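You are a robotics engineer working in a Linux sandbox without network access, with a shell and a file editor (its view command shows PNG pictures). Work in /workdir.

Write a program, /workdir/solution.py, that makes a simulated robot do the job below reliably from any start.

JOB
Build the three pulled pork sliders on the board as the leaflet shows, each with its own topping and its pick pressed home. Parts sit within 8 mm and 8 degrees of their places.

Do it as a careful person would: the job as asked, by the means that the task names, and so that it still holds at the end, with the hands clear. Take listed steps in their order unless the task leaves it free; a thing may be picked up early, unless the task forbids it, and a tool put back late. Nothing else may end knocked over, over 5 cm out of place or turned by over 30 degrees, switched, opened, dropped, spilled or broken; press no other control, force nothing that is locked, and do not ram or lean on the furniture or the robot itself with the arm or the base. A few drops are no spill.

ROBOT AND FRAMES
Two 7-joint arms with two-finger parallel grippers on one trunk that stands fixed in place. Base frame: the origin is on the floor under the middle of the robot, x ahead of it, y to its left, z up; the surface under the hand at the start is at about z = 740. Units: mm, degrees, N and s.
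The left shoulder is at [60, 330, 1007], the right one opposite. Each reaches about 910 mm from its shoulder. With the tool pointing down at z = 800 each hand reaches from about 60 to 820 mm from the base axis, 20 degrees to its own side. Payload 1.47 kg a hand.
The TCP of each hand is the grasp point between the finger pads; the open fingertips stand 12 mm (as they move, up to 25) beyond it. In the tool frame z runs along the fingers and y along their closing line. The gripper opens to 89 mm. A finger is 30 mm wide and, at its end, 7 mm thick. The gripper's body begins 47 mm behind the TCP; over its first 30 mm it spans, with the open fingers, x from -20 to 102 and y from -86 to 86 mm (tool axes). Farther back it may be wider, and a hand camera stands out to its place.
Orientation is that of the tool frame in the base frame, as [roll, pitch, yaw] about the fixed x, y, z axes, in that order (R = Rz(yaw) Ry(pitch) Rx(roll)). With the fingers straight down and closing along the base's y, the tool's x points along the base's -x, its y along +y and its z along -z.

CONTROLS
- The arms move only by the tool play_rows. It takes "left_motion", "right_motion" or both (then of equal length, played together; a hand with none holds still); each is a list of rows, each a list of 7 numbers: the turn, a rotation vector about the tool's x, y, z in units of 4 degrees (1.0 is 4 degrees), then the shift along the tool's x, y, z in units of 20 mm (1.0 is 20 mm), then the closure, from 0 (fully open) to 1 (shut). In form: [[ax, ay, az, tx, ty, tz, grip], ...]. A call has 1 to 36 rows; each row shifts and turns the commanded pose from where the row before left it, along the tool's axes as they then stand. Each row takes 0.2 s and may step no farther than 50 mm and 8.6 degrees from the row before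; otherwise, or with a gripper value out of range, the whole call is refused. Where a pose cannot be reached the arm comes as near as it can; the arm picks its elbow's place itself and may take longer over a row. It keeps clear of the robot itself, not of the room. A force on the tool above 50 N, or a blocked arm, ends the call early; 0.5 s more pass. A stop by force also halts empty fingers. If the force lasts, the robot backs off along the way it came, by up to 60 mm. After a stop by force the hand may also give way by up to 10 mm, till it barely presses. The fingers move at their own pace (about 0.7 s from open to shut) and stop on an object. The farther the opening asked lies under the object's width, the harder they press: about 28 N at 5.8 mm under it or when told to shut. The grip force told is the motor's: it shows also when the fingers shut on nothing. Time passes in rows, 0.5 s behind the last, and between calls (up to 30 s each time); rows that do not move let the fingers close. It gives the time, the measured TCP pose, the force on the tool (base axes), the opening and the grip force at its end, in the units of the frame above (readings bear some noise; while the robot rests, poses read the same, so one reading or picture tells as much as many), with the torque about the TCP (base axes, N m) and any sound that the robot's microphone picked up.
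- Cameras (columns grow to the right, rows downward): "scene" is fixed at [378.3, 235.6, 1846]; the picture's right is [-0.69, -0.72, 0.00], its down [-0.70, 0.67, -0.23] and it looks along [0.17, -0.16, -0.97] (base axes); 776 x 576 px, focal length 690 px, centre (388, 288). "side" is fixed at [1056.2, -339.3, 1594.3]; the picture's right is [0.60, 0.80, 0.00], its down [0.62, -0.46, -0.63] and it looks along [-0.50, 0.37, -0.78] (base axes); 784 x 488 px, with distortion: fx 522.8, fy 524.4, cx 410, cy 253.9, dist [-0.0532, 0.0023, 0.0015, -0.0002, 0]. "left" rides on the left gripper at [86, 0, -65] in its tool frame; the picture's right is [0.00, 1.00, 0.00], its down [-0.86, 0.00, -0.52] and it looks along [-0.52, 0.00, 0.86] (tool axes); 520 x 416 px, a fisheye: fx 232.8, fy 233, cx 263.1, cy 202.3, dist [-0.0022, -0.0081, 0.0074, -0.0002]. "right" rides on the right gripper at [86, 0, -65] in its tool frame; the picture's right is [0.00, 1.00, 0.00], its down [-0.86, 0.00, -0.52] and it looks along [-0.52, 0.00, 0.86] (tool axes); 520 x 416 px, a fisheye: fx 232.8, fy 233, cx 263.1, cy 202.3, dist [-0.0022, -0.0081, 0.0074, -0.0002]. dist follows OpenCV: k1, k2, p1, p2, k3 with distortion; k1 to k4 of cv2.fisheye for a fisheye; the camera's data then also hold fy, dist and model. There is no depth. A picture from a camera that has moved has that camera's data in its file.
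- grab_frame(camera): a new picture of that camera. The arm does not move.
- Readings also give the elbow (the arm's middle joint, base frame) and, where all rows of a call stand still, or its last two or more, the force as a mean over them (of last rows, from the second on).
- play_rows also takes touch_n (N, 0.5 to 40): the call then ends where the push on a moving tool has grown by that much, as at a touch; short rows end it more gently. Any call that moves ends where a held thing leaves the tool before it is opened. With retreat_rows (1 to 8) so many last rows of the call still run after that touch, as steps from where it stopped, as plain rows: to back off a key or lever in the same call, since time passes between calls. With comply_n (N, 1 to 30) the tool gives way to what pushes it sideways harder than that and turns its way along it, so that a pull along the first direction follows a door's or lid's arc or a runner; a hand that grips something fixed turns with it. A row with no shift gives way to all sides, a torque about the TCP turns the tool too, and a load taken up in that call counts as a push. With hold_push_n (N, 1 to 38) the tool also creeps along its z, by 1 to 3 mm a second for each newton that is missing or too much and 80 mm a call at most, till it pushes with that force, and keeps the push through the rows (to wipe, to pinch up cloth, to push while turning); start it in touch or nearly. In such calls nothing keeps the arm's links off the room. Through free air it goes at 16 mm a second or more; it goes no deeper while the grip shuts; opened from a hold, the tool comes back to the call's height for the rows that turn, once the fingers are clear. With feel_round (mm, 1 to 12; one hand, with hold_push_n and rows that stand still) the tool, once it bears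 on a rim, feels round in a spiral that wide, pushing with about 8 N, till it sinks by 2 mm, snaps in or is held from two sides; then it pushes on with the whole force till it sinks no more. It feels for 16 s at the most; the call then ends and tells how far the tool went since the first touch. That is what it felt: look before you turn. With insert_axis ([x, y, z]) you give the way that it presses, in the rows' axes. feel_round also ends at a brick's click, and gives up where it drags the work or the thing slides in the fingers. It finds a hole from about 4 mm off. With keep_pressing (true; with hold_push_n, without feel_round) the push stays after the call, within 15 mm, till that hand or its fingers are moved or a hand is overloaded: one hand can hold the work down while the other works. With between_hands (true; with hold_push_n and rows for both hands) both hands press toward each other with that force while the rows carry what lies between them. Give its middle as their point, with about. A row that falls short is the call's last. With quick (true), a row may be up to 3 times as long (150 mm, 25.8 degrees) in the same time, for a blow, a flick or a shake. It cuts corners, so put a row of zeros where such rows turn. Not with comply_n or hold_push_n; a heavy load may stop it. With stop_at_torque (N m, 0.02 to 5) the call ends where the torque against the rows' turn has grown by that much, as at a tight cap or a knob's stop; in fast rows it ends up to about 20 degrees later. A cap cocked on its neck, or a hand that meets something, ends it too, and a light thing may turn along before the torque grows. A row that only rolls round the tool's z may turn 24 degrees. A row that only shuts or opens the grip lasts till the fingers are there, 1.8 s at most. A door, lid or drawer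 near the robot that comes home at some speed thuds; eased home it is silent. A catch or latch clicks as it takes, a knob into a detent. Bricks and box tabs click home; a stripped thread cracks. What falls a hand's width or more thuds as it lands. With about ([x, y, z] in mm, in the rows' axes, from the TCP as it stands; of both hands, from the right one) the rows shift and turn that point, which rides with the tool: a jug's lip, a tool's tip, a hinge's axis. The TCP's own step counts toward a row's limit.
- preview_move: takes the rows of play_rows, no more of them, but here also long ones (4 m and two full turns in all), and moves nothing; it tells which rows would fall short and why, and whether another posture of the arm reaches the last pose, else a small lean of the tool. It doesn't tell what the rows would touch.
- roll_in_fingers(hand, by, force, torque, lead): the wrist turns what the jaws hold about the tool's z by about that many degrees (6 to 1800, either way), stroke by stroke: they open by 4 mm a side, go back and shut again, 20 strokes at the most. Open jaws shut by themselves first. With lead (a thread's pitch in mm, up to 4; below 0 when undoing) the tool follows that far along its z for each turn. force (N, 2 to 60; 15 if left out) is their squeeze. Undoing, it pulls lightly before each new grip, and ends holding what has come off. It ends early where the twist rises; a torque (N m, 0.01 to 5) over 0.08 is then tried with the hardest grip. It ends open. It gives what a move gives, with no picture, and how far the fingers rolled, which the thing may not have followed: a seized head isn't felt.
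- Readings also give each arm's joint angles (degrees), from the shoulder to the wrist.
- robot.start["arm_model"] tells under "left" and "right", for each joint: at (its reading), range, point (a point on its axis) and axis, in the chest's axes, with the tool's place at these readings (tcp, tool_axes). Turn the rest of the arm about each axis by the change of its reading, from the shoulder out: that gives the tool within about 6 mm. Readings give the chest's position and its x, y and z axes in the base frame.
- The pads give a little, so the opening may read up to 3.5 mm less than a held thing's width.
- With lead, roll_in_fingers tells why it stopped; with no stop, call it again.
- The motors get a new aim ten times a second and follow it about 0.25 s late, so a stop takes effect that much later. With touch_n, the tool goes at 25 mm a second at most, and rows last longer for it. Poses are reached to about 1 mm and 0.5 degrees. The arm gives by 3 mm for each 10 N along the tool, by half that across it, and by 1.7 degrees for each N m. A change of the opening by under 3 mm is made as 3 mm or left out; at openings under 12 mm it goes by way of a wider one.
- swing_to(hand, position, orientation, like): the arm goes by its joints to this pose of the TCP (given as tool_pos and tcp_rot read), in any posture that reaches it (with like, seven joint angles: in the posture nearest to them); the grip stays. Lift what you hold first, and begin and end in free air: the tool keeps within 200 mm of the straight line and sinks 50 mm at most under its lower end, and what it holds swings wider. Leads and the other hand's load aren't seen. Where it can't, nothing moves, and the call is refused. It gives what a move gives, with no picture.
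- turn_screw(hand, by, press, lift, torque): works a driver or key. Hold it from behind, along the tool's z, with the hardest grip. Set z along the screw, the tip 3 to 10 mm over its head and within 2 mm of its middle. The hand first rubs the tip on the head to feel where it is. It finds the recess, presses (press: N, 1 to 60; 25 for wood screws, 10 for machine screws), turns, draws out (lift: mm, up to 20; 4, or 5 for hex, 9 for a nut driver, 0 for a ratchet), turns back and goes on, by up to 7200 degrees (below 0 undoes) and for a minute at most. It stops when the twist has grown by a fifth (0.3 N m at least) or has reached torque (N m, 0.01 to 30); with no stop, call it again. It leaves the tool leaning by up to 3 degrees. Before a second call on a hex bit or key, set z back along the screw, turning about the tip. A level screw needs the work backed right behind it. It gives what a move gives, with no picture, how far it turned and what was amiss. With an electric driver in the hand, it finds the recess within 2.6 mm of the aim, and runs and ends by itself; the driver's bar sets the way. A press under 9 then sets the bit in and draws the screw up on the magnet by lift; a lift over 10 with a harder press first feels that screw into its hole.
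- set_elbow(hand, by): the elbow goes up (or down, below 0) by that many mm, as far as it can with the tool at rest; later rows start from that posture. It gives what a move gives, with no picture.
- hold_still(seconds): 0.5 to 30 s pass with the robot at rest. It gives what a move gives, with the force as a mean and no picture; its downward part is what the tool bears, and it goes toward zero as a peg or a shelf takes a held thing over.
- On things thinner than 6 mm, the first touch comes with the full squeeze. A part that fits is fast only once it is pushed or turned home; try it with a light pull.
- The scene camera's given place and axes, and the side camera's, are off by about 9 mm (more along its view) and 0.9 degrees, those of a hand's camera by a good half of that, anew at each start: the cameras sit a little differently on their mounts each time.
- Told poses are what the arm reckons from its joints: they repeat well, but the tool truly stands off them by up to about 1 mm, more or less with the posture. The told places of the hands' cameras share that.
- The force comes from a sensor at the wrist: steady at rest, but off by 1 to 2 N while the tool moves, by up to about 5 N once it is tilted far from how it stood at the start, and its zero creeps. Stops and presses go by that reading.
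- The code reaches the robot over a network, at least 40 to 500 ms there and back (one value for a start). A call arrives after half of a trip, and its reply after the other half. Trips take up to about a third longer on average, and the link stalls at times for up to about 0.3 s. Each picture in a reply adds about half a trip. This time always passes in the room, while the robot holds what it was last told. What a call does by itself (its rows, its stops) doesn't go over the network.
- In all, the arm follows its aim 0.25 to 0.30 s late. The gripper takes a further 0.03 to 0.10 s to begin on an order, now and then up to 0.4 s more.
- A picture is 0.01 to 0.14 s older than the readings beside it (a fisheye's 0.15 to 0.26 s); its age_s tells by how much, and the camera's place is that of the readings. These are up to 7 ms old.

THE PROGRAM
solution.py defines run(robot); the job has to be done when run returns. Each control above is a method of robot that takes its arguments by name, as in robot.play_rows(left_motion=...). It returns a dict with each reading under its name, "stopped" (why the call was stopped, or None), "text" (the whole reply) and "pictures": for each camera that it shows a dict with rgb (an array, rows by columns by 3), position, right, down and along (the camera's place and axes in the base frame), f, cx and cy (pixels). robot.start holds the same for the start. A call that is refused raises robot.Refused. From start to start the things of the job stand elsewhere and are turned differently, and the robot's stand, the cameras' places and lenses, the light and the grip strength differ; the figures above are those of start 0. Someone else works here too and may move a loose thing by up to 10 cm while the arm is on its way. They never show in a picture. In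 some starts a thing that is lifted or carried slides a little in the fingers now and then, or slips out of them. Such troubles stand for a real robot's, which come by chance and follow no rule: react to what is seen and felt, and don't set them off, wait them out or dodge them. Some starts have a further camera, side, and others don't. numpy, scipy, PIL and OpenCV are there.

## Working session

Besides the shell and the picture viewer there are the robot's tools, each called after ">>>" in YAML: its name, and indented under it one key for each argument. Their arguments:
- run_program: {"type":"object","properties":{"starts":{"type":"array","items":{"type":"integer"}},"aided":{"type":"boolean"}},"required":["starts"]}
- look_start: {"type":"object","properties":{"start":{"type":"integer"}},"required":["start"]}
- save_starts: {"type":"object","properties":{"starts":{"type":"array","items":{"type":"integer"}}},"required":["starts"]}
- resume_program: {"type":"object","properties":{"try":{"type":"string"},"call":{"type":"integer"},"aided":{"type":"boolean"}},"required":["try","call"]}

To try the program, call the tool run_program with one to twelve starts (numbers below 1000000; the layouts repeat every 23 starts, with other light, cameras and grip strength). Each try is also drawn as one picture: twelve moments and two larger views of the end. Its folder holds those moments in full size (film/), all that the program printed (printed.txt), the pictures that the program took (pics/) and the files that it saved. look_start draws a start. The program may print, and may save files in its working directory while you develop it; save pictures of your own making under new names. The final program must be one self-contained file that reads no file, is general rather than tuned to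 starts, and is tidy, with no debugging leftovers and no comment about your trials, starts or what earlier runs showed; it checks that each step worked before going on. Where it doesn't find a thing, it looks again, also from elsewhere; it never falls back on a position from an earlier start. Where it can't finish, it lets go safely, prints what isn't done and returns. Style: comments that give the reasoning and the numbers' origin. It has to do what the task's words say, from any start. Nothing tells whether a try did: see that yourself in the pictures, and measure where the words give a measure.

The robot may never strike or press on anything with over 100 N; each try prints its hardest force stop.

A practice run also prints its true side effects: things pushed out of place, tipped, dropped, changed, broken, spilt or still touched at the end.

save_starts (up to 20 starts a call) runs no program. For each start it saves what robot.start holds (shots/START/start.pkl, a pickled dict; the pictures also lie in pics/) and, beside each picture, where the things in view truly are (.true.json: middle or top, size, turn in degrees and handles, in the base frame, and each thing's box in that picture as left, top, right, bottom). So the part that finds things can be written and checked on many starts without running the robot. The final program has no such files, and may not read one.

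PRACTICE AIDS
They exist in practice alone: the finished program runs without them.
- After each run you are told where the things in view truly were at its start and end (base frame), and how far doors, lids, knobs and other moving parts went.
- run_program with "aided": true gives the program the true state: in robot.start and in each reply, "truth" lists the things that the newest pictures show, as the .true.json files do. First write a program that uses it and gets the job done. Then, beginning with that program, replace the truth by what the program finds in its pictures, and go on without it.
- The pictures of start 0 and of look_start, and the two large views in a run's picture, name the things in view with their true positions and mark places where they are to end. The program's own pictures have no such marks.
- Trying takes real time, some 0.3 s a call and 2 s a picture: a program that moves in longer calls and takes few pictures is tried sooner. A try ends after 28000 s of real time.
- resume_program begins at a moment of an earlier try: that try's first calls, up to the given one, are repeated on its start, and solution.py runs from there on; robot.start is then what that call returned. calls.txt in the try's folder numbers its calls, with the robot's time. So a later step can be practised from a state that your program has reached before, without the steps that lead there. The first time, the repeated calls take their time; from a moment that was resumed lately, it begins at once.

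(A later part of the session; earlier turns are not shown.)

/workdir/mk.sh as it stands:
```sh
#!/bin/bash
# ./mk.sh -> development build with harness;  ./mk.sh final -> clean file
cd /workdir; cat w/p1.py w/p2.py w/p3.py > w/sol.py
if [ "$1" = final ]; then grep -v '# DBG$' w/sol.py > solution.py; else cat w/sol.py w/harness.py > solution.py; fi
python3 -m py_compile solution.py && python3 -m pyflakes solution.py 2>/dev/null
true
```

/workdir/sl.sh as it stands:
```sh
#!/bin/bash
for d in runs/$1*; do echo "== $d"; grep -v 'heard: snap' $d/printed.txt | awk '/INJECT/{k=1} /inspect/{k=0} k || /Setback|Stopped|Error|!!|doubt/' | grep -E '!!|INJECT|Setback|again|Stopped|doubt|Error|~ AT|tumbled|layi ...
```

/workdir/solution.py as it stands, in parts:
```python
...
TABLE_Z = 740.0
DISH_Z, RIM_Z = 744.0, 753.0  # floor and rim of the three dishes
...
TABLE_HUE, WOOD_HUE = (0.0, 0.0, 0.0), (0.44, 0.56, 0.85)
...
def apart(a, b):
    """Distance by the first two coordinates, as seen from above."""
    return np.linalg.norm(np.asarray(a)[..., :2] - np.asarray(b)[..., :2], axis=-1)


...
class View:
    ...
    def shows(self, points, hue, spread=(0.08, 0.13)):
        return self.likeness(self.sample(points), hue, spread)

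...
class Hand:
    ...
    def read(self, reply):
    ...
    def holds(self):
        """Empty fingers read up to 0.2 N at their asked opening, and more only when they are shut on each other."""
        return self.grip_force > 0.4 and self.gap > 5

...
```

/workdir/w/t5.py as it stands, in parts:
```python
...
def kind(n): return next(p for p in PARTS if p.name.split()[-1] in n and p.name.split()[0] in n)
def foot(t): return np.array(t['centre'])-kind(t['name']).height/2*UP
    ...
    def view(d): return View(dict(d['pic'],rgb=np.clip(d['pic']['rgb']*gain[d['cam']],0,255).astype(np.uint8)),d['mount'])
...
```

```bash
cd /workdir && sed -n 1,340p w/p3.py
```

```text
# ---------------------------------------------------------------- the job

# held: the part's foot in the tool's axes. source, heading: where and how it was picked up.
Load = namedtuple("Load", "part held source heading")


def opening(part):
    """7 to spare on either side, which still fits between a part and its dish's rim; 10 for a pick."""
    return 2 * part.radius + (20 if part in PICKS else 14)


def grasp_pose(part, foot, heading, tilt=TILT):
    """Where the TCP goes, by the closed fingers' lowest corner.

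    The pads rise ahead of that corner, so it goes a little behind the part's middle: 1.5 over the floor for food, and
    7 under the head for a pick, which leaves more of the stem free than goes into the bun.
    """
    behind = 4 if part in PICKS else (45 - tilt) / 5
    corner = foot + (39 if part in PICKS else 1.5) * UP - behind * unit(heading)
    return corner - tool_axes(heading, tilt) @ [-15, 0, fingertip(max(part.squeeze, 14))]


class Job:
    def __init__(self, robot):
        self.robot = robot
        self.hands = [Hand(robot, "left"), Hand(robot, "right")]
        self.board = None
        self.stacks = [[], [], []]  # the parts built into each slider, from the left
        self.loose = []  # (part, foot) of the unused parts, as last seen
        self.strays = {}  # part: where it was dropped or left askew
        self.blocked = []  # (foot, heading) of grasps that failed

    # -- sharing the table between the arms

    def clear_for(self, hand):
        for other in self.hands:
            if other is not hand:
                other.park()

    def take_hand(self, *points):
        """The hand that reaches all the points best. Only one arm works at a time, so the other is parked."""
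        hand = min(self.hands, key=lambda hand: (hand.strain(np.array(points)), apart(points[0], hand.shoulder)))
        self.clear_for(hand)
        return hand

    def surveys(self):
        """Wide views for a search: the scene camera's, then the hands' from the middle of the table outward."""
        self.clear_for(None)
        yield View(self.robot.grab_frame(camera="scene")["pictures"]["scene"])
        for x, y in ((540, 0), (560, -260), (560, 300), (700, 0), (660, -450), (660, 500),
                     (420, 80), (480, -520), (480, 560)):
            point = np.array([x, y, TABLE_Z])
            yield self.take_hand(point).look_down(point, HIGH_Z + 10)

    # -- the board and what is built on it

    def site(self, index, layers=None):
        """Where the foot of a slider's next layer belongs, or that of the layer with this number."""
        level = BOARD_Z + sum(part.height for part in self.stacks[index][:layers] if part not in PICKS)
        return at_height(ring_centres(self.board)[index], level)

    def track_board(self, view):
        """Follows the board, which may have been moved. Its ends are alike, so the yaw nearest the last one is kept."""
        board = fit_board(view, self.board)
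        if board is None:
            board = spot_board(view)
            board = None if board is None else fit_board(view, board)
        if board is None:
            raise Trouble("the board is not seen")
        board[2] = self.board[2] + (board[2] - self.board[2] + 90) % 180 - 90
        self.board = board

    def find_board(self):
        for view in self.surveys():
            board = spot_board(view)
            if board is None:
                continue
            self.board = board - [0, 0, 180]  # the yaw points to the robot's right, so slider 0 is the left one
            if not self.loose:
                self.note(view, PARTS, WORK_AREA)
            try:
                for hand in self.hands[::-1]:  # the left hand last, as it stays on for the buns
                    self.calibrate_hand(hand)
                return
            except Trouble as trouble:
                print("Looking again: %s." % trouble)
        raise Trouble("the board is not found")

    def calibrate_hand(self, hand):
        """Only views at different headings and tilts tell an error of the mount from one of the board's pose."""
        self.clear_for(hand)
        hand.mount = np.zeros(6)
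        self.track_board(hand.look_down(at_height(self.board, BOARD_Z), 960, 20))
        views, boards = [], []
        for ring, turn, tilt, distance in ((0, 0, TILT, 200), (2, 0, TILT, 200), (1, 0, 50, 230),
                                           (1, -40, TILT, 250), (1, 40, TILT, 250)):
            point = ring_centres(self.board)[ring]
            heading = hand.azimuth(point) + turn
            camera = point - distance * tool_axes(heading, tilt - TILT)[:, 2] - 20 * unit(heading)
            target = camera - tool_axes(heading, tilt) @ CAMERA_IN_TOOL
            if (hand.swing if turn else hand.move)(target, heading, tilt):
                view = hand.look()
                board = fit_board(view, self.board)
                if board is not None:
                    views.append(view)
                    boards.append(board)
        if len(views) < 4:
            raise Trouble("there are too few views of the board")
        hand.mount, self.board = calibrate(views, boards)
        hand.rise(HIGH_Z)
        hand.swing(at_height(hand.position, HIGH_Z), hand.azimuth(hand.position))

    def look_at_site(self, hand, index):
        """A view from straight over a slider; from higher up if the board is not found in it."""
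        for z in (TRAVEL_Z, TRAVEL_Z, HIGH_Z + 10, HIGH_Z + 10):
            aim = self.site(index)
            view = hand.look_down(aim, z, 10)
            try:
                self.track_board(view)
            except Trouble:
                continue
            if apart(aim, self.site(index)) < 25:
                return view
        raise Trouble("the board is not seen")

    def see_layer(self, view, index, layer, reach):
        part = self.stacks[index][layer]
        if part in PICKS:
            bun = self.see_layer(view, index, layer - 1, reach)
            return bun and measure(view, part, bun.foot + (TOP.height - PICK_DEPTH) * UP, 4)
        return measure(view, part, self.site(index, layer), reach)

    def inspect(self, hand, index):
        """Checks a slider from above. Parts that are missing or askew are struck off, to be fetched again."""
        view = self.look_at_site(hand, index)
        stack = self.stacks[index]
        sound = len(stack)
        for layer in reversed(range(len(stack))):
            fix = self.see_layer(view, index, layer, 10)
            if fix:
                print("  inspect", index, stack[layer].name, (fix.foot - self.site(index))[:2].round(1), "swell %.1f support %.2f" % fix[1:])  # DBG
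                askew = apart(fix.foot, self.site(index)) > ALLOWED and stack[layer] not in PICKS
                sound = layer if askew else layer + 1
                break
        else:
            if view.shows(self.site(index, 0) + 15 * SPOKES, WOOD_HUE, (0.12, 0.2)).mean() > 0.4:
                sound = 0  # the ring is bare
        if sound < len(stack):
            astray = stack[sound:]
            self.strays.update((part, self.site(index)) for part in astray)
            del stack[sound:]
            raise Trouble("the %s of slider %d is not in its place" % (astray[0].name, index + 1))

    # -- keeping track of the loose parts

    def note(self, view, parts, area, levels=(DISH_Z,)):
        """Remembers the parts that lie in view, but not those in line with a slider that already has their kind."""
        for part in parts:
            built = [self.site(index) for index in range(3) if part in self.stacks[index]]
            for level in levels:
                for foot in spot(view, part, area, level + (PICK_REST_Z - DISH_Z) * (part in PICKS)):
                    seen_at = foot + eye_level(part) * UP
                    if all(apart(view.onto(seen_at, z), site) > 25 for site in built
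                           for z in (BOARD_Z + BOTTOM.height, site[2], site[2] + 35)):
                        self.forget(part, foot)
                        self.loose.append((part, foot))

    def forget(self, part, foot):
        """Two parts of a kind lie over 50 apart, so anything nearer is the same one, seen by another camera."""
        self.loose = [(kind, other) for kind, other in self.loose if kind is not part or apart(other, foot) > 40]

    def take_nearest(self, part, point, within=np.inf):
        feet = [foot for kind, foot in self.loose if kind is part and apart(foot, point) < within]
        if not feet:
            return None
        foot = min(feet, key=lambda foot: apart(foot, point))
        self.forget(part, foot)
        return foot

    def candidates(self, part, near):
        """Places to look for a part: a stray one first, so that none is left lying; then those seen; then a search."""
        if part in self.strays:
            guess = self.strays[part] if part in PICKS else self.recover(part)
            del self.strays[part]
            if guess is not None:
                yield guess
        views = self.surveys()
        for _ in range(12):
            while (foot := self.take_nearest(part, near)) is None:
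                view = next(views, None)
                if view is None:
                    return
                self.note(view, [part], WORK_AREA, LEVELS[1::-1])
            yield foot

    def ground(self, view, part, foot):
        """The height at which a part would rest here: on a slider, the board, the holder, the table or a dish."""
        for index in range(3):
            if apart(foot, self.site(index)) < BOTTOM.radius:
                return self.site(index)[2] - PICK_DEPTH * (part in PICKS)
        on_board = np.abs(unit(self.board[2] + np.array([0, 90])) @ (foot - at_height(self.board, 0))) < BOARD_HALF
        if on_board.all():
            return BOARD_Z
        if part in PICKS:
            return PICK_REST_Z
        around = at_height(foot, TABLE_Z) + (part.radius + 8) * SPOKES
        return TABLE_Z if view.shows(around, TABLE_HUE).mean() > 0.4 else DISH_Z

    def settle(self, view, part, foot):
        """A height from pictures is good to a few mm, so the ground's is taken where the two agree."""
        level = self.ground(view, part, foot)
        return at_height(foot, level) if abs(foot[2] - level) < 7 else foot

    # -- finding room for the gripper

    def obstacles(self, but=None):
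        """Rows of (x, y, radius, top) for the loose parts, the picks' holder and the sliders, but the one at but."""
        things = [(*foot[:2], part.radius, foot[2] + part.height) for part, foot in self.loose]
        things += [(*foot[:2], 28, HOLDER_Z) for part, foot in self.loose if part in PICKS]
        for index, stack in enumerate(self.stacks):
            site = self.site(index)
            if stack and (but is None or apart(site, but) > 30):
                things.append((*site[:2], BOTTOM.radius, site[2]))
                if stack[-1] in PICKS:
                    things.append((*site[:2], 9, site[2] + stack[-1].height - PICK_DEPTH))
        return np.array(things).reshape(-1, 4)

    def neighbours(self, part, foot, view=None):
        """The obstacles for a grasp. A dropped part may lie against anything, so those in the picture are added."""
        things = self.obstacles(foot)
        level = view and self.ground(view, part, foot)
        if level not in (TABLE_Z, DISH_Z):
            return things
        points = grid(square(foot, 60), RIM_Z - 3, 4)
        taken, clearance = view.covered(points), apart(points, foot) - part.radius
        if level == DISH_Z:  # only the dish's rim, where it is in the fingers' sweep: they must not pinch it too
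            taken &= ~binary_erosion(taken, border_value=1) & (clearance > -3) & (clearance < 17)
        else:
            taken &= clearance > 5
        return np.vstack([things, *[(x, y, 3, RIM_Z) for x, y, _ in points[taken]]])

    def merit(self, hand, part, foot, turn, things):
        """Rates a grasp that is turned from the arm's own direction by the room that the closing gripper has.

        6 of room is plenty, and a lack of the last 2 counts threefold. Turning costs a little; a failed way, much.
        """
        heading = hand.azimuth(foot) + turn
        sweep = np.vstack([underside(gap) for gap in np.linspace(2 * part.radius, opening(part), 3)])
        points = (grasp_pose(part, foot, heading) + sweep @ tool_axes(heading).T)[:, None]
        room = np.maximum(apart(points, things) - things[:, 2], points[..., 2] - things[:, 3]).min(initial=6)
        failed = sum(apart(foot, place) < 20 and abs(heading - other) < 20 for place, other in self.blocked)
        return room + 2 * min(room - 2, 0) - abs(turn) / 30 - 12 * failed

    def choose_heading(self, hand, part, foot, view=None):
        things = self.neighbours(part, foot, view)
        turn = max(range(-75, 76, 15), key=lambda turn: self.merit(hand, part, foot, turn, things))
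        return hand.azimuth(foot) + turn

    def free_spot(self, hand, stray):
        """A bare spot of the table near a stray part, at a reach where the tool can lean both ways."""
        view = hand.look_down(hand.shoulder + 420 * unit(0) + TABLE_Z * UP, HIGH_Z + 10)
        things = self.obstacles()
        own = 36 * (stray[2] == TABLE_Z)  # the stray part is no obstacle to itself
        offsets = grid((-150, 151, -60, 61), 0, 10)  # what the gripper sweeps; the part itself needs the middle 130

        def clutter(place):
            points = place + offsets[..., :2] @ unit(hand.azimuth(place) + np.array([0, 90]))
            taken = view.covered(points) & (apart(points, stray) > own)
            crowded = (apart(points[..., None, :], things) < things[:, 2] + 30).any(-1)
            weight = np.where(np.abs(offsets[..., 0]) < 65, 10, 1)
            return (weight * taken + 10 * crowded).sum() + apart(place, stray) / 10

        return min((hand.shoulder + reach * unit(azimuth) + TABLE_Z * UP
                    for reach in (450, 480, 510) for azimuth in range(-56, 57, 4)), key=clutter)

    # -- picking up

    def hover(self, hand, part, foot, heading):
        """Brings the open fingers just over a part and takes the last picture before the grasp."""
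        hand.asked_gap = opening(part)
        target = grasp_pose(part, foot, heading) + (32 if part in PICKS else part.height + 22) * UP
        shape = underside(hand.asked_gap) @ tool_axes(heading).T
        target[2] = max(target[2], clear_height(target, shape, self.obstacles(foot)))
        hand.travel(at_height(target, TRAVEL_Z), heading)
        if not hand.move(target):
            raise Trouble("the hand does not get over the " + part.name)
        return hand.look()

    def sight(self, hand, part, guess):
        """Locates a part from above and from close by. Gives (foot, heading) with the hand over it, or None."""
        for _ in range(3):
            above = hand.look_down(guess, short=20)
            area = square(guess, 170)  # the part may have been moved by 100
            self.note(above, PARTS, area)
            foot = self.take_nearest(part, guess, 30)
            if foot is None:
                self.note(above, [part], area, LEVELS[:0:-1])
                foot = self.take_nearest(part, guess, 150)
            if foot is None:
                return None
            moved, guess = apart(foot, guess) > 30, foot
            if moved:
                continue
            fix = measure(above, part, foot, 3)
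            if fix and part not in PICKS and abs(fix.swell) > 1:  # what looks larger lies nearer the camera
                foot = foot + (above.position - foot - eye_level(part) * UP) * fix.swell / (part.radius + fix.swell)
            heading = self.choose_heading(hand, part, self.settle(above, part, foot), above)
            close = self.hover(hand, part, foot, heading)
            fix = measure(close, part, foot, max(4, part.radius // 4))
            if fix is None:
                continue
            point, miss = triangulate(part, [(above, foot), (close, fix.foot)])
            level = self.settle(above, part, point)[2]
            print("  found", part.name, point.round(1), "on", level, "miss %.1f swell %.1f support %.2f" % (miss, fix.swell, fix.support))  # DBG
            if miss < 2.5 and point[2] > TABLE_Z - 10:  # else the part has moved between the two pictures
                rim = eye_level(part) * UP
                return close.onto(fix.foot + rim, level + rim[2]) - rim, heading
        return None

    def grasp(self, hand, part, foot, heading, tilt=TILT, narrowing=0):
        """Goes down by touch and closes. A slanting part is narrower between the fingers, by narrowing."""
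        if not hand.move(grasp_pose(part, foot, heading, tilt), heading, tilt, step=4, touch_n=4):
            self.give_up_grasp(part, foot, heading, "met something beside")
        caught = False
        for tighter in (0, 0, 0, 3):  # the fingers may need a while to come to rest; 3 is their smallest step
            hand.set_gap(part.squeeze - narrowing - (0 if caught or part in PICKS else tighter))
            # Too wide for a pick's head, or too hard for food: something else is between the fingers as well.
            caught = hand.gap > 17 if part in PICKS else hand.grip_force > DENT_FORCE
            if hand.holds() and hand.grip_force > 0.8 and not caught:
                print("  grip", hand.gap, hand.grip_force, hand.force)  # DBG
                hand.load = Load(part, hand.axes.T @ (foot - hand.position), foot, heading)
                return
            print("  settling", hand.gap, hand.grip_force)  # DBG
        self.give_up_grasp(part, foot, heading, "got no clean hold of")

    def give_up_grasp(self, part, foot, heading, why):
        self.blocked.append((foot, heading))
        self.strays[part] = foot
        raise Trouble("the fingers %s the %s" % (why, part.name))
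```

```bash
cd /workdir && sed -n 340,660p w/p3.py; cat w/harness.py; cat slipmk.sh
```

```text
    def fetch(self, part, site):
        """Finds and grips a part, with a hand that also reaches the site. Gives that hand."""
        for guess in self.candidates(part, site):
            hand = self.take_hand(guess, site)
            hand.asked_gap = opening(part)
            sighting = self.sight(hand, part, guess)
            if sighting:
                self.grasp(hand, part, *sighting)
                return hand
        self.strays[part] = site  # the next attempt searches for one that does not lie flat
        raise Trouble("no %s is found" % part.name)

    # -- carrying and setting down

    def check_load(self, hand, arrived=True):
        for _ in range(3):
            if not hand.holds():
                hand.set_gap(hand.asked_gap)  # so light a grip can read as none for a moment: read it again at rest
        if not hand.holds():
            raise Trouble("the %s slipped out of the fingers" % hand.load.part.name)
        if not arrived:
            raise Trouble("the %s did not get to its place" % hand.load.part.name)

    def carry(self, hand, foot, heading, tilt=TILT, hang=0):
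        """Carries the load no higher than the things on the way ask, so that a slip is only a short fall.

        hang is how far a slanting load reaches down below its foot.
        """
        part, held = hand.load[:2]
        things = self.obstacles()
        shape = np.vstack([underside(hand.gap), held + (part.radius * SPOKES[::4] - hang * UP) @ hand.axes])
        target = foot - tool_axes(heading, tilt) @ held
        floor = (HOLDER_Z if part in PICKS else BOARD_Z) + 7 + hang - (hand.axes @ held)[2]
        poses = [(hand.position, hand.axes)] + hand.route(at_height(target, hand.position[2]), heading, tilt, 25)
        heights = [max(floor, clear_height(position, shape @ axes.T, things)) for position, axes in poses]
        heights[-1] = max(heights[-1], target[2])
        heights = maximum_filter1d(heights, 3)  # up a step early and down a step late, as the arm cuts corners
        path = [(at_height(position, z), axes) for (position, axes), z in zip(poses, heights)]
        self.check_load(hand, hand.follow(path))

    def present(self, hand, index):
        """Holds the load just short of its slider, where one picture shows the load, the slider and the board."""
        part, stack = hand.load.part, self.stacks[index]
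        short = 35 if part in PICKS else 62  # the load's radius and the slider's, and a little more
        for inspected in (False, True):
            heading = self.choose_heading(hand, part, self.site(index) - PICK_DEPTH * (part in PICKS) * UP)
            self.carry(hand, self.site(index) + 12 * UP - short * unit(heading), heading)
            view = hand.look()
            board = fit_board(view, self.board)
            if board is not None:
                self.board = board
                below = self.see_layer(view, index, -1, 8) if stack else None
                print("  below", below and ((below.foot - self.site(index))[:2].round(1), round(below.swell, 1), round(below.support, 2)))  # DBG
                if not stack or below and apart(below.foot, self.site(index)) < ALLOWED + 1:
                    break
            if not inspected:  # the board or the layer below is not where it was: look from above
                print("  site in doubt", board)  # DBG
                self.inspect(hand, index)
                self.check_load(hand)
        return view

    def lower(self, hand, foot):
        """Sets the load down. It is let go 1.5 above its place or at a touch, so that it presses no dent."""
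        target = foot - hand.axes @ hand.load.held
        self.check_load(hand, hand.move(at_height(target, hand.position[2]), step=25))
        self.check_load(hand, hand.move(target + 10 * UP, step=15))
        hand.move(target + 1.5 * UP, step=2, touch_n=4)
        self.release(hand)

    def release(self, hand):
        hand.set_gap(opening(hand.load.part) - 2)
        hand.load = None

    # -- getting a dropped part back

    def find_tumbled(self, part, guess):
        """Searches near guess, then everywhere. Gives (hand, view, centre, axis) of a stray part, or None."""
        # A bun bottom's underside has the hue of a bun top, so the tops are left out for it, too.
        taken = [foot + waist(kind) * UP for kind, foot in self.loose if kind is part or (part, kind) == (BOTTOM, TOP)]
        taken += [self.site(index, stack.index(part)) + waist(part) * UP
                  for index, stack in enumerate(self.stacks) if part in stack]
        for view in chain([self.take_hand(guess).look_down(guess, short=20)], self.surveys()):
            from_scene = view.position[2] > 1500
            found = spot_tumbled(view, part, WORK_AREA if from_scene else square(view.position, 220), taken)
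            if found and found[2] > 0.45:  # a true part scores 0.55 to 0.8, a mere patch of its hue about 0.3
                # One view leaves the height and the sense of the lean open; views from three sides settle them.
                hand = self.take_hand(found[0])
                aside = 70 * unit(hand.azimuth(found[0]) + 90)
                views = [hand.look_down(found[0] + k * aside, short=short)
                         for k, short in ((-1, 0), (0, 90), (1, 0), (0, 15))]
                centre, axis, score = fit_tumbled(views, part, found[0])
                print("  tumbled", centre, "lean %.0f towards %.0f score %.2f" % (np.degrees(np.arccos(axis[2])), np.degrees(np.arctan2(axis[1], axis[0])), score))  # DBG
                if score > 0.48:
                    return hand, views[-1], centre, axis
        return None

    def tip(self, hand, centre, place, tilt, lean):
        """Takes the part gripped at centre to place, turns the tool to tilt and stands the part down, so leaning."""
        part, held = hand.load.part, (centre - hand.position) @ hand.axes
        self.check_load(hand, hand.move(hand.position + 30 * UP, step=15))
        above = place + 55 * UP  # room for the part and the fingers to turn
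        self.carry(hand, above, hand.azimuth(place), hand.tilt, 20)
        hand.move(above - tool_axes(hand.heading, tilt) @ held, tilt=tilt)
        self.check_load(hand)
        hand.move(place + (centre_height(part, lean) - 0.5) * UP - hand.axes @ held, step=4, touch_n=3)

    def lay_flat(self, view, part, centre, axis):
        """Grips a leaning part across its level diameter and lays it on a free spot. Gives where it then lies."""
        downhill = np.degrees(np.arctan2(axis[1], axis[0]))
        things = self.neighbours(part, centre, view)
        options = []
        for hand in self.hands:
            for skew in (0, -15, 15, -30, 30, -45, 45):  # off that diameter, where there is no room on it
                turn = (downhill + skew - hand.azimuth(centre) + 90) % 180 - 90
                closing = unit(hand.azimuth(centre) + turn + 90)
                slant = closing @ axis
                sag = part.radius * abs(normalised(closing - slant * axis)[2])  # of the lower finger's point of touch
                foot = at_height(centre, max(centre[2] - sag - waist(part) - 1, TABLE_Z))
                narrowing = max(2 * part.radius - 2 * centre_height(part, np.degrees(np.arccos(slant))), 0)
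                awkward = abs(skew) / 6 + max(abs(turn) - 70, 0) / 2 + hand.strain(foot, 700) / 10
                options.append((self.merit(hand, part, foot, turn, things) - awkward,
                                hand, foot, hand.azimuth(foot) + turn, narrowing))
        hand, foot, heading, narrowing = max(options, key=lambda option: option[0])[1:]
        # The tool undoes as much of the lean as it can near the table; the part falls the rest of the way.
        lean = np.degrees(np.arctan2(-axis @ unit(heading), axis[2]))
        lean += 180 * (lean < -70)
        tilt = np.clip(TILT - lean, -20, 60)
        self.clear_for(hand)
        place = self.free_spot(hand, foot)
        self.hover(hand, part, foot, heading)
        self.grasp(hand, part, foot, heading, narrowing=narrowing)
        print("  laying flat", hand.side, "turn %.0f skew %.0f lean %.0f" % (heading - hand.azimuth(foot), (heading - downhill + 90) % 180 - 90, lean))  # DBG
        self.tip(hand, centre, place, tilt, lean + tilt - TILT)
        self.release(hand)
        return place

    def turn_over(self, hand, part, foot, heading):
        """Turns a part that lies face down, on a free spot. Gives about where it then lies.

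        Near the table the tool can only turn from a tilt of 60 to one of -30. That stands the part on its edge; a push
        by its radius then leans it over its foot, so that it falls face up.
        """
        place = self.free_spot(hand, foot)
        self.hover(hand, part, foot, heading)
        self.grasp(hand, part, foot, heading)
        self.carry(hand, place + 15 * UP, hand.azimuth(place), hang=10)
        self.lower(hand, place)
        self.strays[part] = place
        hand.rise(HIGH_Z)
        hand.swing(hand.position, hand.heading)  # the wrist needs its whole range now
        self.hover(hand, part, place, hand.heading)
        self.grasp(hand, part, place, hand.heading, 60)
        self.tip(hand, place + part.height / 2 * UP, place, -30, 90)
        hand.follow([(hand.position + push * unit(hand.heading) - press * UP, hand.axes)
                     for push, press in np.linspace((0, 2), (28, 4), 8)])
        self.release(hand)
        return place + 35 * unit(hand.heading)

    def recover(self, part):
        """Gets a stray part to lie flat and face up. Gives its foot, or None if there is no such part."""
        for _ in range(5):
            found = self.find_tumbled(part, self.strays[part])
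            if found is None:
                return None
            hand, view, centre, axis = found
            foot = centre - waist(part) * UP
            level = self.ground(view, part, foot)
            # The height is fitted better than the lean: a part that is as low as a flat one cannot lean much.
            resting = foot[2] < level + 6 or abs(centre[2] - (level + part.height - waist(part))) < 4
            if axis[2] < np.cos(np.radians(25 if resting else 12)):
                self.strays[part] = self.lay_flat(view, part, centre, axis)
                continue
            foot = at_height(foot, level) if resting else foot
            heading = self.choose_heading(hand, part, foot, view)
            view = self.hover(hand, part, foot, heading)
            if face_up(view, part, foot):
                return foot
            if part is BOTTOM and find_hole(view, foot) is not None:
                self.loose.append((TOP, foot))  # not the stray at all, but a bun top
            else:
                self.strays[part] = self.turn_over(hand, part, foot, heading)
        raise Trouble("the %s does not come to lie face up" % part.name)

    def put_back(self, hand):
        """Returns the load to where it came from, or to a free spot if that was on the board."""
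        part, _, source, heading = hand.load
        self.strays[part] = source
        try:
            if source[2] > RIM_Z and part not in PICKS:
                source = self.strays[part] = self.free_spot(hand, source)
                heading = hand.azimuth(source)
            self.carry(hand, source + 30 * UP, heading)
            self.lower(hand, source)
        except Trouble:
            if hand.holds():  # no way there: go straight down until the load rests on something
                hand.move(hand.position - 200 * UP, step=4, touch_n=3)

    def let_go(self, hand):
        """Leaves the hand empty, open and in free air, and notes where to look for what it had."""
        if hand.load and hand.holds():
            self.put_back(hand)
        if hand.load:
            self.strays[hand.load.part] = hand.position + hand.axes @ hand.load.held
            self.release(hand)
        if hand.asked_gap < hand.gap + 5 and hand.position[2] < TRAVEL_Z - 10:
            hand.set_gap(min(hand.gap + 14, FULL_GAP))
        hand.rise(TRAVEL_Z)

    # -- the leaflet's steps

    def seat(self, part, index):
        """Lays one layer on a slider."""
        hand = self.fetch(part, self.site(index))
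        view = self.present(hand, index)
        reckoned = hand.position + hand.axes @ hand.load.held
        fix = measure(view, part, reckoned, 9)
        print("  held", fix and ((fix.foot - reckoned) @ tool_axes(hand.heading, 0), round(fix.swell, 1), round(fix.support, 2)), hand.gap, hand.grip_force)  # DBG
        # Between the fingers the part is measured to 2.5 only, so anything beyond that is a slide in the grip.
        if fix and fix.support > 0.7 and apart(fix.foot, reckoned) > 3:
            hand.load = hand.load._replace(held=hand.axes.T @ (fix.foot - hand.position))
        self.lower(hand, self.site(index))
        self.stacks[index].append(part)
        self.inspect(hand, index)

    def enter_hole(self, hand, hole):
        """Feels for the hole with the pick's point. Gives the TCP's place for the point at the hole's mouth."""
        held, heading = hand.load.held * [1, 0, 1], hand.heading  # the fingers have centred the pick between them
        for ahead, aside in ((0, 0), (3, 0), (-3, 0), (0, 3), (0, -3), (6, 0), (-6, 0)):
            mouth = hole + ahead * unit(heading) + aside * unit(heading + 90) - hand.axes @ held
            self.check_load(hand, hand.move(at_height(mouth, hand.position[2]), step=20))
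            hand.move(mouth + 8 * UP, step=10)
            hand.move(mouth - 8 * UP, step=1, touch_n=2.5)  # far too light to dent the crown
            print("  poke", hole.round(1), ahead, aside, (mouth - hand.position).round(1), hand.force)  # DBG
            if mouth[2] - hand.position[2] > 6:
                return mouth
            hand.move(hand.position + 6 * UP)
        raise Trouble("the %s does not find the hole" % hand.load.part.name)

    def press_home(self, hand, mouth):
        """Pushes the pick straight down and tells whether it was heard to snap, which takes 9 to 13 N."""
        hand.heard, rest = "", hand.force[2]
        hand.move(mouth - (PICK_DEPTH - 3) * UP, step=2, touch_n=4)
        # The arm gives by 3 mm for 10 N, so each step of 1.5 adds 5 N at the most.
        while not hand.heard and hand.force[2] - rest < 16 and mouth[2] - hand.position[2] < PICK_DEPTH + 10:
            height = hand.position[2]
            hand.play([*hand.steps([(at_height(mouth, height - 1.5), hand.axes)]), STILL])
            if hand.position[2] > height - 0.1 and hand.force[2] - rest < 2:
                break  # neither deeper nor harder: the arm can go no farther
        print("  pressed", hand.heard, hand.force, rest, (mouth - hand.position).round(1))  # DBG
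        return bool(hand.heard)

    def pin(self, part, index):
        """Presses a slider's pick home."""
        hand = self.fetch(part, self.site(index))
        self.check_load(hand, hand.move(hand.position + (HOLDER_Z - PICK_REST_Z + 5) * UP, step=6))
        view = self.present(hand, index)
        bun = self.see_layer(view, index, -1, 8)
        hole = bun and find_hole(view, bun.foot)
        if hole is None:
            raise Trouble("the bun's hole is not seen")
        home = self.press_home(hand, self.enter_hole(hand, hole))
        self.release(hand)
        if not home:
            self.strays[part] = hole
            raise Trouble("the %s did not snap home" % part.name)
        self.stacks[index].append(part)
        self.inspect(hand, index)

    def missing(self):
        """The steps still to do, in the leaflet's order. The far slider comes first, to reach over no higher one."""
        order = range(3) if self.board is None else np.argsort(-ring_centres(self.board)[:, 0])
        return [(parts[index], index) for layer, parts in enumerate(LAYERS + [PICKS])
                for index in order if len(self.stacks[index]) <= layer]

    def prepare(self):
        for hand in self.hands:
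            hand.swing(*hand.parking_pose())
        self.find_board()

    def build(self):
        """Does the next missing step until none is left and a last look confirms it. A step gets seven attempts."""
        self.prepare()
        setbacks = []
        while True:
            step = next(iter(self.missing()), None)
            try:
                if step is None:
                    for index in range(3):
                        self.inspect(self.take_hand(self.site(index)), index)
                    return
                (self.pin if step[0] in PICKS else self.seat)(*step)
            except (Trouble, self.robot.Refused) as trouble:
                print("Setback: %s." % trouble)
                for hand in self.hands:
                    self.let_go(hand)
                setbacks.append(step)
                if setbacks.count(step) == 7:
                    raise


def run(robot):
    job = Job(robot)
    try:
        job.build()
        print("The three sliders are built.")
    except (Trouble, robot.Refused) as trouble:
        left = ["the %s of slider %d" % (part.name, index + 1) for part, index in job.missing()]
        print("Stopped: %s. Not done: %s." % (trouble, ", ".join(left) or "the last check"))
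    for hand in job.hands:
        try:
            job.let_go(hand)
            hand.park()
        except (Trouble, robot.Refused) as trouble:
            print("The %s hand is not parked: %s." % (hand.side, trouble))


# ---- development harness
import pickle as _pickle, builtins as _b, traceback as _tb
_run = run
class _Spy:
    def __init__(s, r):
        s.r = r; s.start = r.start; s.Refused = r.Refused; s.data = []; s.last = r.start; s.n = 0; s.known = [dict(t) for t in r.start.get('truth', [])]
    def __getattr__(s, name):
        def call(**k):
            s.n += 1
            try: rep = getattr(s.r, name)(**k)
            except s.Refused as e: print('   !! refused', name, str(e)[:200]); raise
            if name == 'grab_frame':
                (cam, p), = rep['pictures'].items(); p = dict(p); p['rgb'] = cv2.imencode('.png', p['rgb'])[1]
                import sys; f = sys._getframe(1); tag = []
                while f and len(tag) < 4: tag.append(f.f_code.co_name); f = f.f_back
                h = [h for h in _job[0].hands if h.side == cam]
                s.data.append(dict(tag=tag, n=s.n, cam=cam, pic=p, truth=rep.get('truth', []), mount=h[0].mount if h else None, board=_job[0].board, stacks=[[q.name for q in st] for st in _job[0].stacks],
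                                   state=dict(position=h[0].position, axes=h[0].axes, gap=h[0].gap, force=h[0].grip_force) if h else None))
                for t in rep.get('truth', []):
                    same = [k for k in s.known if k['name'] == t['name']]
                    d = [np.linalg.norm(np.subtract(k['centre'], t['centre'])) for k in same]
                    if not d or min(d) > 2.5:
                        inhand = h and h[0].holds() and np.linalg.norm(t['centre'] - h[0].position) < 60
                        if d: print('   ~', 'held' if inhand else 'AT', t['name'], t['centre'], 'tilt', t['tilt'], 'pic', len(s.data) - 1)
                        if not inhand: s.known.append(t)
            elif name != 'preview_move':
                s.last = rep
                for l in rep['text'].split('\n'):
                    if (':' not in l[:22] or l.startswith('heard')) and 'allow' not in l: print('   >>', l[:75], *[(rep[h + '_finger_gap'], rep[h + '_finger_force'], rep[h + '_tool_pos']) for h in ('left', 'right') if h + '_motion' in k and 'stopped' in l])
            return rep
        return call
_job = []; _spy = []
_init = Job.__init__
def _init2(self, robot): _job.append(self); _init(self, robot)
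Job.__init__ = _init2
def print(*a): _b.print('%3d %5.0f' % (_spy[0].n, _spy[0].last.get('t', 0)), *[str(x).replace('np.float64', '').replace('array', '') for x in a])
def run(robot):
    np.set_printoptions(precision=1, suppress=True, linewidth=200)
    _spy.append(_Spy(robot))
    try: _run(_spy[0])
    finally:
        _pickle.dump(_spy[0].data, open('data.pkl', 'wb'))
        print('mounts', [None if h.mount is None else [round(float(x), 2) for x in h.mount] for h in _job[0].hands])
        _b.print(' ' * 4000 + '.')
#!/bin/bash
cd /workdir; ./mk.sh; cat w/slip.py >> solution.py; echo "$1" >> solution.py
```

```bash
cd /workdir && cp w/p3.py w/p3_before_ground.py && python3 - <<'EOF'
p='w/p3.py'; s=open(p).read()
old='''        """The height at which a part would rest here: on a slider, the board, the holder, the table or a dish."""'''
new='''        """The height at which a part rests here: on a slider, the board, the holder, the table, a dish or a part."""'''
assert old in s; s=s.replace(old,new)
old='''        return TABLE_Z if view.shows(around, TABLE_HUE).mean() > 0.4 else DISH_Z
'''
new='''        levels = [TABLE_Z if view.shows(around, TABLE_HUE).mean() > 0.4 else DISH_Z]
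        levels += [other[2] + kind.height for kind, other in self.loose
                   if kind is not part and apart(other, foot) < kind.radius]
        return min(levels, key=lambda level: abs(level - foot[2]))
'''
assert old in s; s=s.replace(old,new)
old='''            if hand.holds() and hand.grip_force > 0.8 and not caught:
'''
new='''            if hand.holds() and hand.grip_force > 0.8 and not (caught or hand.stopped):
'''
assert old in s; s=s.replace(old,new)
open(p,'w').write(s)
EOF
cat w/slip.py; ./mk.sh final; awk 'length>120' solution.py; wc -l solution.py; ls runs 2>/dev/null | tail -3; ls
```

```text
# ---- development only: let parts fall on the way to the board
import random as _random
_rng = _random.Random(); _done = set(); _present = Job.present; _play = Hand.play; _arm = []
def _present2(self, hand, index):
    part = hand.load.part; key = (part.name, index)
    if not _done: _rng.seed(int(self.board[0] * 1000) + SEED); _done.add(0)
    if key not in _done and part in KINDS and _rng.random() < CHANCE: _arm.append(_rng.uniform(*SPAN))
    _done.add(key)
    return _present(self, hand, index)
def _play2(self, steps, **options):
    if not _arm: return _play(self, steps, **options)
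    steps = list(steps); cut = max(2, int(_arm.pop() * (len(steps) - 1)))
    rows = [[*map(float, s), 1 - (self.asked_gap + (14 if i >= cut else 0)) / FULL_GAP] for i, s in enumerate(steps[:cut + 2])]
    print('INJECT', self.load.part.name, cut, len(steps))
    self.read(self.robot.play_rows(**{self.side + '_motion': rows}))
    self.set_gap(self.asked_gap)
Job.present = _present2; Hand.play = _play2
1337 solution.py
057_start251
058_start203
058_start251
__pycache__
ev.sh
gr.sh
mk.sh
pics
runs
shots
sl.sh
slipmk.sh
solution.py
start0
w
```

```bash
cd /workdir && ./slipmk.sh "SEED=5; KINDS=PARTS[2:5]; CHANCE=0.8; SPAN=(0.1,0.45)" && tail -3 solution.py
```

```text
    self.set_gap(self.asked_gap)
Job.present = _present2; Hand.play = _play2
SEED=5; KINDS=PARTS[2:5]; CHANCE=0.8; SPAN=(0.1,0.45)
```

>>> run_program:
  starts: [251,203,228,226]
  aided: true

```text
start 251: the program ran to its end; ended at 1182 s after 711 calls; force stops 0; side effects: none; picture: runs/059_start251/film.png
truly, at the start (base frame, mm): slider board middle [499.0, 119.0, 749.0], turned -23.0 degrees; bun bottom middle [565.0, 509.0, 752.0], turned -114.0 degrees; pulled pork portion middle [715.0, -70.0, 753.0], turned -85.0 degrees; coleslaw portion middle [537.0, -194.0, 749.0], turned -69.0 degrees; bun top middle [651.0, 470.0, 757.0], turned -114.0 degrees; bun bottom middle [530.0, 431.0, 752.0], turned -114.0 degrees; pulled pork portion middle [723.0, -154.0, 753.0], turned -85.0 degrees; pickle slice middle [565.0, -267.0, 749.0], turned -69.0 degrees; bun top middle [616.0, 393.0, 757.0], turned -114.0 degrees; bun bottom middle [496.0, 354.0, 752.0], turned -114.0 degrees; pulled pork portion middle [731.0, -239.0, 753.0], turned -85.0 degrees; onion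 slice middle [509.0, -121.0, 749.0], turned -69.0 degrees; bun top middle [581.0, 315.0, 757.0], turned -114.0 degrees; yellow pick middle [771.0, 79.0, 777.0], turned -79.0 degrees; green pick middle [779.0, 35.0, 777.0], turned -79.0 degrees; purple pick middle [762.0, 123.0, 777.0], turned -79.0 degrees
truly, at the end (base frame, mm): slider board middle [499.0, 119.0, 749.0], turned -23.0 degrees; bun bottom middle [418.0, 153.0, 766.0], turned -161.0 degrees; pulled pork portion middle [581.0, 83.0, 783.0], turned -113.0 degrees; coleslaw portion middle [418.0, 153.0, 797.0], turned -90.0 degrees; bun top middle [419.0, 151.0, 815.0], turned -151.0 degrees; bun bottom middle [499.0, 119.0, 766.0], turned -152.0 degrees; pulled pork portion middle [499.0, 117.0, 783.0], turned -54.0 degrees; pickle slice middle [499.0, 117.0, 796.0], turned 82.0 degrees; bun top middle [501.0, 118.0, 814.0], turned -149.0 degrees; bun bottom middle [582.0, 82.0, 766.0], turned -142.0 degrees; pulled pork portion middle [417.0, 153.0, 783.0], turned -39.0 degrees; onion slice middle [581.0, 84.0, 797.0], turned -101.0 degrees; bun top middle [581.0, 84.0, 815.0], turned 147.0 degrees; yellow pick middle [419.0, 151.0, 838.0], turned -86.0 degrees; green pick middle [501.0, 118.0, 837.0], turned -84.0 degrees; purple pick middle [581.0, 84.0, 838.0], turned -88.0 degrees
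                                                                                                                                                                                                                                                                                                                                                                                                                                                                                                                                                                                                                                                                                                                                                                                                                                                                                                                                                                                                                                                                                                                                                                                                                                                                                                                                                                                                                                                                                                                                                                                                                                                                                                                                                                                                                                                                                                                                                                                                                                                                                                                                                                                                                                                                                                                                                                                                                                                                                                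                                                                                                  .

start 203: the program ran to its end; ended at 667 s after 441 calls; force stops 0; side effects: none; picture: runs/059_start203/film.png
truly, at the start (base frame, mm): slider board middle [585.0, 60.0, 749.0], turned 125.0 degrees; bun bottom middle [650.0, 473.0, 752.0], turned -82.0 degrees; pulled pork portion middle [735.0, -184.0, 753.0], turned -92.0 degrees; coleslaw portion middle [576.0, -262.0, 749.0], turned -97.0 degrees; bun top middle [743.0, 487.0, 757.0], turned -82.0 degrees; bun bottom middle [662.0, 389.0, 752.0], turned -82.0 degrees; pulled pork portion middle [733.0, -269.0, 753.0], turned -92.0 degrees; pickle slice middle [566.0, -339.0, 749.0], turned -97.0 degrees; bun top middle [755.0, 403.0, 757.0], turned -82.0 degrees; bun bottom middle [675.0, 305.0, 752.0], turned -82.0 degrees; pulled pork portion middle [730.0, -354.0, 753.0], turned -92.0 degrees; onion slice middle [586.0, -185.0, 749.0], turned -97.0 degrees; bun top middle [768.0, 319.0, 757.0], turned -82.0 degrees; yellow pick middle [771.0, 19.0, 777.0], turned -93.0 degrees; green pick middle [769.0, -26.0, 777.0], turned -93.0 degrees; purple pick middle [774.0, 64.0, 777.0], turned -93.0 degrees
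truly, at the end (base frame, mm): slider board middle [585.0, 60.0, 749.0], turned 125.0 degrees; bun bottom middle [534.0, 132.0, 766.0], turned -119.0 degrees; pulled pork portion middle [636.0, -14.0, 783.0], turned -75.0 degrees; coleslaw portion middle [532.0, 131.0, 797.0], turned -60.0 degrees; bun top middle [537.0, 133.0, 815.0], turned -87.0 degrees; bun bottom middle [584.0, 60.0, 766.0], turned -115.0 degrees; pulled pork portion middle [585.0, 59.0, 783.0], turned -61.0 degrees; pickle slice middle [586.0, 60.0, 796.0], turned -84.0 degrees; bun top middle [586.0, 58.0, 814.0], turned -115.0 degrees; bun bottom middle [636.0, -12.0, 766.0], turned -94.0 degrees; pulled pork portion middle [532.0, 132.0, 783.0], turned -45.0 degrees; onion slice middle [635.0, -12.0, 797.0], turned -54.0 degrees; bun top middle [638.0, -13.0, 815.0], turned -110.0 degrees; yellow pick middle [537.0, 133.0, 838.0], turned -92.0 degrees; green pick middle [586.0, 58.0, 837.0], turned -79.0 degrees; purple pick middle [638.0, -13.0, 838.0], turned -104.0 degrees
                                                                                                                                                                                                                                                                                                                                                                                                                                                                                                                                                                                                                                                                                                                                                                                                                                                                                                                                                                                                                                                                                                                                                                                                                                                                                                                                                                               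                                                                                                                                                                                                                                                                                                                                                                                                                                                                                                                                                                                                                                                                                                                                                                                                                                                                                                                                                                                                                                                                                                                                                                                                                   .

start 228: the program ran to its end; ended at 698 s after 440 calls; force stops 0; side effects: none; picture: runs/059_start228/film.png
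truly, at the start (base frame, mm): slider board middle [499.0, 119.0, 749.0], turned -23.0 degrees; bun bottom middle [565.0, 509.0, 752.0], turned -114.0 degrees; pulled pork portion middle [715.0, -70.0, 753.0], turned -85.0 degrees; coleslaw portion middle [537.0, -194.0, 749.0], turned -69.0 degrees; bun top middle [651.0, 470.0, 757.0], turned -114.0 degrees; bun bottom middle [530.0, 431.0, 752.0], turned -114.0 degrees; pulled pork portion middle [723.0, -154.0, 753.0], turned -85.0 degrees; pickle slice middle [565.0, -267.0, 749.0], turned -69.0 degrees; bun top middle [616.0, 393.0, 757.0], turned -114.0 degrees; bun bottom middle [496.0, 354.0, 752.0], turned -114.0 degrees; pulled pork portion middle [731.0, -239.0, 753.0], turned -85.0 degrees; onion slice middle [509.0, -121.0, 749.0], turned -69.0 degrees; bun top middle [581.0, 315.0, 757.0], turned -114.0 degrees; yellow pick middle [771.0, 79.0, 777.0], turned -79.0 degrees; green pick middle [779.0, 35.0, 777.0], turned -79.0 degrees; purple pick middle [762.0, 123.0, 777.0], turned -79.0 degrees
truly, at the end (base frame, mm): slider board middle [499.0, 119.0, 749.0], turned -23.0 degrees; bun bottom middle [417.0, 153.0, 766.0], turned -160.0 degrees; pulled pork portion middle [580.0, 84.0, 783.0], turned -67.0 degrees; coleslaw portion middle [416.0, 153.0, 797.0], turned -31.0 degrees; bun top middle [419.0, 152.0, 815.0], turned -152.0 degrees; bun bottom middle [498.0, 120.0, 766.0], turned -153.0 degrees; pulled pork portion middle [499.0, 118.0, 783.0], turned -54.0 degrees; pickle slice middle [498.0, 119.0, 796.0], turned -107.0 degrees; bun top middle [502.0, 119.0, 814.0], turned -149.0 degrees; bun bottom middle [581.0, 84.0, 766.0], turned -142.0 degrees; pulled pork portion middle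 [416.0, 153.0, 783.0], turned -40.0 degrees; onion slice middle [581.0, 85.0, 797.0], turned -2.0 degrees; bun top middle [583.0, 83.0, 815.0], turned -137.0 degrees; yellow pick middle [419.0, 152.0, 838.0], turned -86.0 degrees; green pick middle [502.0, 119.0, 837.0], turned -83.0 degrees; purple pick middle [583.0, 83.0, 838.0], turned -88.0 degrees
                                                                                                                                                                                                                                                                                                                                                                                                                                                                                                                                                                                                                                                                                                                                                                                                                                                                                                                                                                                                                                                                                                                                                                                                                                                                                                                                                                                                                                                                                                                                                                                                                                                                                                                                                                                                                                                                                                                                                                                                                                                                                                                           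                                                                                                                                                                                                                                                                                                                                                                                                                                                                       .

start 226: the program ran to its end; ended at 694 s after 423 calls; force stops 0; side effects: none; picture: runs/059_start226/film.png
truly, at the start (base frame, mm): slider board middle [585.0, 60.0, 749.0], turned 125.0 degrees; bun bottom middle [650.0, 473.0, 752.0], turned -82.0 degrees; pulled pork portion middle [735.0, -184.0, 753.0], turned -92.0 degrees; coleslaw portion middle [576.0, -262.0, 749.0], turned -97.0 degrees; bun top middle [743.0, 487.0, 757.0], turned -82.0 degrees; bun bottom middle [662.0, 389.0, 752.0], turned -82.0 degrees; pulled pork portion middle [733.0, -269.0, 753.0], turned -92.0 degrees; pickle slice middle [566.0, -339.0, 749.0], turned -97.0 degrees; bun top middle [755.0, 403.0, 757.0], turned -82.0 degrees; bun bottom middle [675.0, 305.0, 752.0], turned -82.0 degrees; pulled pork portion middle [730.0, -354.0, 753.0], turned -92.0 degrees; onion slice middle [586.0, -185.0, 749.0], turned -97.0 degrees; bun top middle [768.0, 319.0, 757.0], turned -82.0 degrees; yellow pick middle [771.0, 19.0, 777.0], turned -93.0 degrees; green pick middle [769.0, -26.0, 777.0], turned -93.0 degrees; purple pick middle [774.0, 64.0, 777.0], turned -93.0 degrees
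truly, at the end (base frame, mm): slider board middle [585.0, 60.0, 749.0], turned 125.0 degrees; bun bottom middle [532.0, 133.0, 766.0], turned -87.0 degrees; pulled pork portion middle [635.0, -12.0, 783.0], turned -74.0 degrees; coleslaw portion middle [534.0, 132.0, 797.0], turned 16.0 degrees; bun top middle [535.0, 132.0, 815.0], turned -118.0 degrees; bun bottom middle [584.0, 60.0, 766.0], turned -114.0 degrees; pulled pork portion middle [584.0, 60.0, 783.0], turned -66.0 degrees; pickle slice middle [585.0, 61.0, 796.0], turned -134.0 degrees; bun top middle [586.0, 60.0, 814.0], turned -114.0 degrees; bun bottom middle [637.0, -12.0, 766.0], turned -94.0 degrees; pulled pork portion middle [532.0, 130.0, 783.0], turned -46.0 degrees; onion slice middle [635.0, -12.0, 797.0], turned -144.0 degrees; bun top middle [638.0, -12.0, 815.0], turned -109.0 degrees; yellow pick middle [535.0, 132.0, 838.0], turned -92.0 degrees; green pick middle [586.0, 60.0, 836.0], turned -80.0 degrees; purple pick middle [638.0, -12.0, 838.0], turned -104.0 degrees
                                                                                                                                                                                                                                                                                                                                                                                                                                                                                                                                                                                                                                                                                                                                                                                                                                                                                                                                                                                                                                                                                                                                                                                                                                                                                                                                                                              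                                                                                                                                                                                                                                                                                                                                                                                                                                                                                                                                                                                                                                                                                                                                                                                                                                                                                                                                                                                                                                                                                                                                                                                                                    .
```

```bash
cd /workdir && ./sl.sh 059 2>&1 | cut -c1-170 | head -120
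```

```text
== runs/059_start203
139  INJECT onion 2 8
149  ~ AT onion slice [589, -132, 754] tilt 23 pic 39
157  tumbled [ 587.9 -130.1 755.5] lean 30 towards 87 score 0.70
165  laying flat left turn -52 skew 0 lean 30
176  ~ AT onion slice [428, -25, 745] tilt 0 pic 46
184  tumbled [427. -22.9 744.2] lean 3 towards 172 score 0.69
204  ~ AT onion slice [635, -12, 797] tilt 0 pic 55
211  INJECT pickle 7 18
221  ~ AT pickle slice [585, -208, 749] tilt 0 pic 58
229  tumbled [ 584.7 -206.7 748.9] lean 7 towards 48 score 0.78
252  ~ AT pickle slice [586, 60, 797] tilt 0 pic 67
259  INJECT coleslaw 3 19
271  ~ AT coleslaw portion [577, -217, 749] tilt 0 pic 70
279  tumbled [ 577.2 -215.6 747.8] lean 6 towards -63 score 0.54
299  ~ AT coleslaw portion [532, 131, 797] tilt 0 pic 79
== runs/059_start226
147  INJECT onion 2 9
157  ~ AT onion slice [588, -163, 753] tilt 9 pic 42
165  tumbled [ 588.1 -162.6 753.3] lean 13 towards -92 score 0.61
185  ~ AT onion slice [636, -12, 797] tilt 0 pic 51
194  INJECT pickle 2 18
204  ~ AT pickle slice [572, -312, 749] tilt 0 pic 54
212  tumbled [ 573.2 -310.8 748.9] lean 2 towards -73 score 0.78
232  ~ AT pickle slice [584, 60, 797] tilt 0 pic 63
241  INJECT coleslaw 5 19
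251  ~ AT coleslaw portion [578, -174, 749] tilt 0 pic 66
259  tumbled [ 578.7 -172.9 749.5] lean 13 towards -50 score 0.52
279  ~ AT coleslaw portion [533, 132, 797] tilt 0 pic 75
== runs/059_start228
147  INJECT onion 3 10
157  ~ AT onion slice [519, -84, 753] tilt 11 pic 39
165  tumbled [518. -83.8 756.1] lean 18 towards -90 score 0.65
173  laying flat left turn -48 skew 0 lean -18
183  ~ AT onion slice [349, -95, 745] tilt 0 pic 46
191  tumbled [350.3 -95.7 744.4] lean 3 towards -129 score 0.71
211  ~ AT onion slice [581, 85, 797] tilt 0 pic 55
219  INJECT pickle 2 18
229  ~ AT pickle slice [564, -245, 749] tilt 0 pic 58
237  tumbled [ 563.6 -244.8 750.3] lean 20 towards -156 score 0.79
259  ~ AT pickle slice [498, 119, 797] tilt 0 pic 67
268  INJECT coleslaw 3 17
278  ~ AT coleslaw portion [528, -147, 749] tilt 0 pic 70
286  tumbled [ 527.6 -146.2 749.2] lean 0 towards -35 score 0.53
306  ~ AT coleslaw portion [416, 153, 797] tilt 0 pic 79
== runs/059_start251
148  INJECT onion 2 10
158  ~ AT onion slice [514, -102, 749] tilt 0 pic 41
166  tumbled [ 514.8 -103. 753.7] lean 21 towards -46 score 0.49
176  Setback: the fingers met something beside the onion.
188  tumbled [ 514.7 -103.1 752.1] lean 23 towards -65 score 0.52
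210  ~ AT onion slice [580, 84, 797] tilt 0 pic 58
224  INJECT pickle 7 19
234  ~ AT pickle slice [559, -152, 754] tilt 12 pic 63
243  tumbled [595.5 31.8 758.7] lean 51 towards -119 score 02
256  tumbled [ 560. -153.1 750.5] lean 11 towards 157 score 0.44
272  tumbled [ 559.5 -152.4 750.9] lean 9 towards 174 score 0.47
288  tumbled [ 558.5 -153.6 754.6] lean 33 towards -135 score 0.44
308  Setback: the fingers got no clean hold of the pickle.
312  ~ AT pickle slice [558, -149, 754] tilt 12 pic 94
320  tumbled [ 557.7 -150.4 754.8] lean 34 towards -131 score 0.44
334  tumbled [ 556.3 -150.1 756.6] lean 33 towards -131 score 0.46
350  tumbled [ 556.8 -150.2 755.1] lean 34 towards -152 score 0.47
366  tumbled [ 556.1 -150.6 757.5] lean 36 towards 178 score 0.47
387  Setback: the fingers got no clean hold of the pickle.
391  ~ AT pickle slice [554, -148, 753] tilt 11 pic 125
399  tumbled [ 554.2 -149.1 754.2] lean 27 towards -107 score 0.48
412  tumbled [ 554.4 -149.2 754.3] lean 25 towards -102 score 0.48
426  Setback: the fingers got no clean hold of the pickle.
430  ~ AT pickle slice [551, -148, 753] tilt 10 pic 139
438  tumbled [ 551.4 -150.1 753.9] lean 27 towards -93 score 0.48
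447  laying flat left turn -49 skew 0 lean -27
457  ~ AT pickle slice [346, -92, 745] tilt 0 pic 146
465  tumbled [346. -92.7 744.6] lean 4 towards -157 score 0.63
480  Setback: the pickle slipped.
485  ~ AT pickle slice [421, 42, 745] tilt 0 pic 154
493  tumbled [421.6 42.3 744.1] lean 3 towards -124 score 0.69
517  ~ AT pickle slice [499, 117, 797] tilt 0 pic 163
529  INJECT coleslaw 4 18
541  ~ AT coleslaw portion [538, -189, 749] tilt 0 pic 168
549  tumbled [ 537.9 -189.6 747.4] lean 9 towards -4 score 0.51
569  ~ AT coleslaw portion [418, 153, 797] tilt 0 pic 177
```

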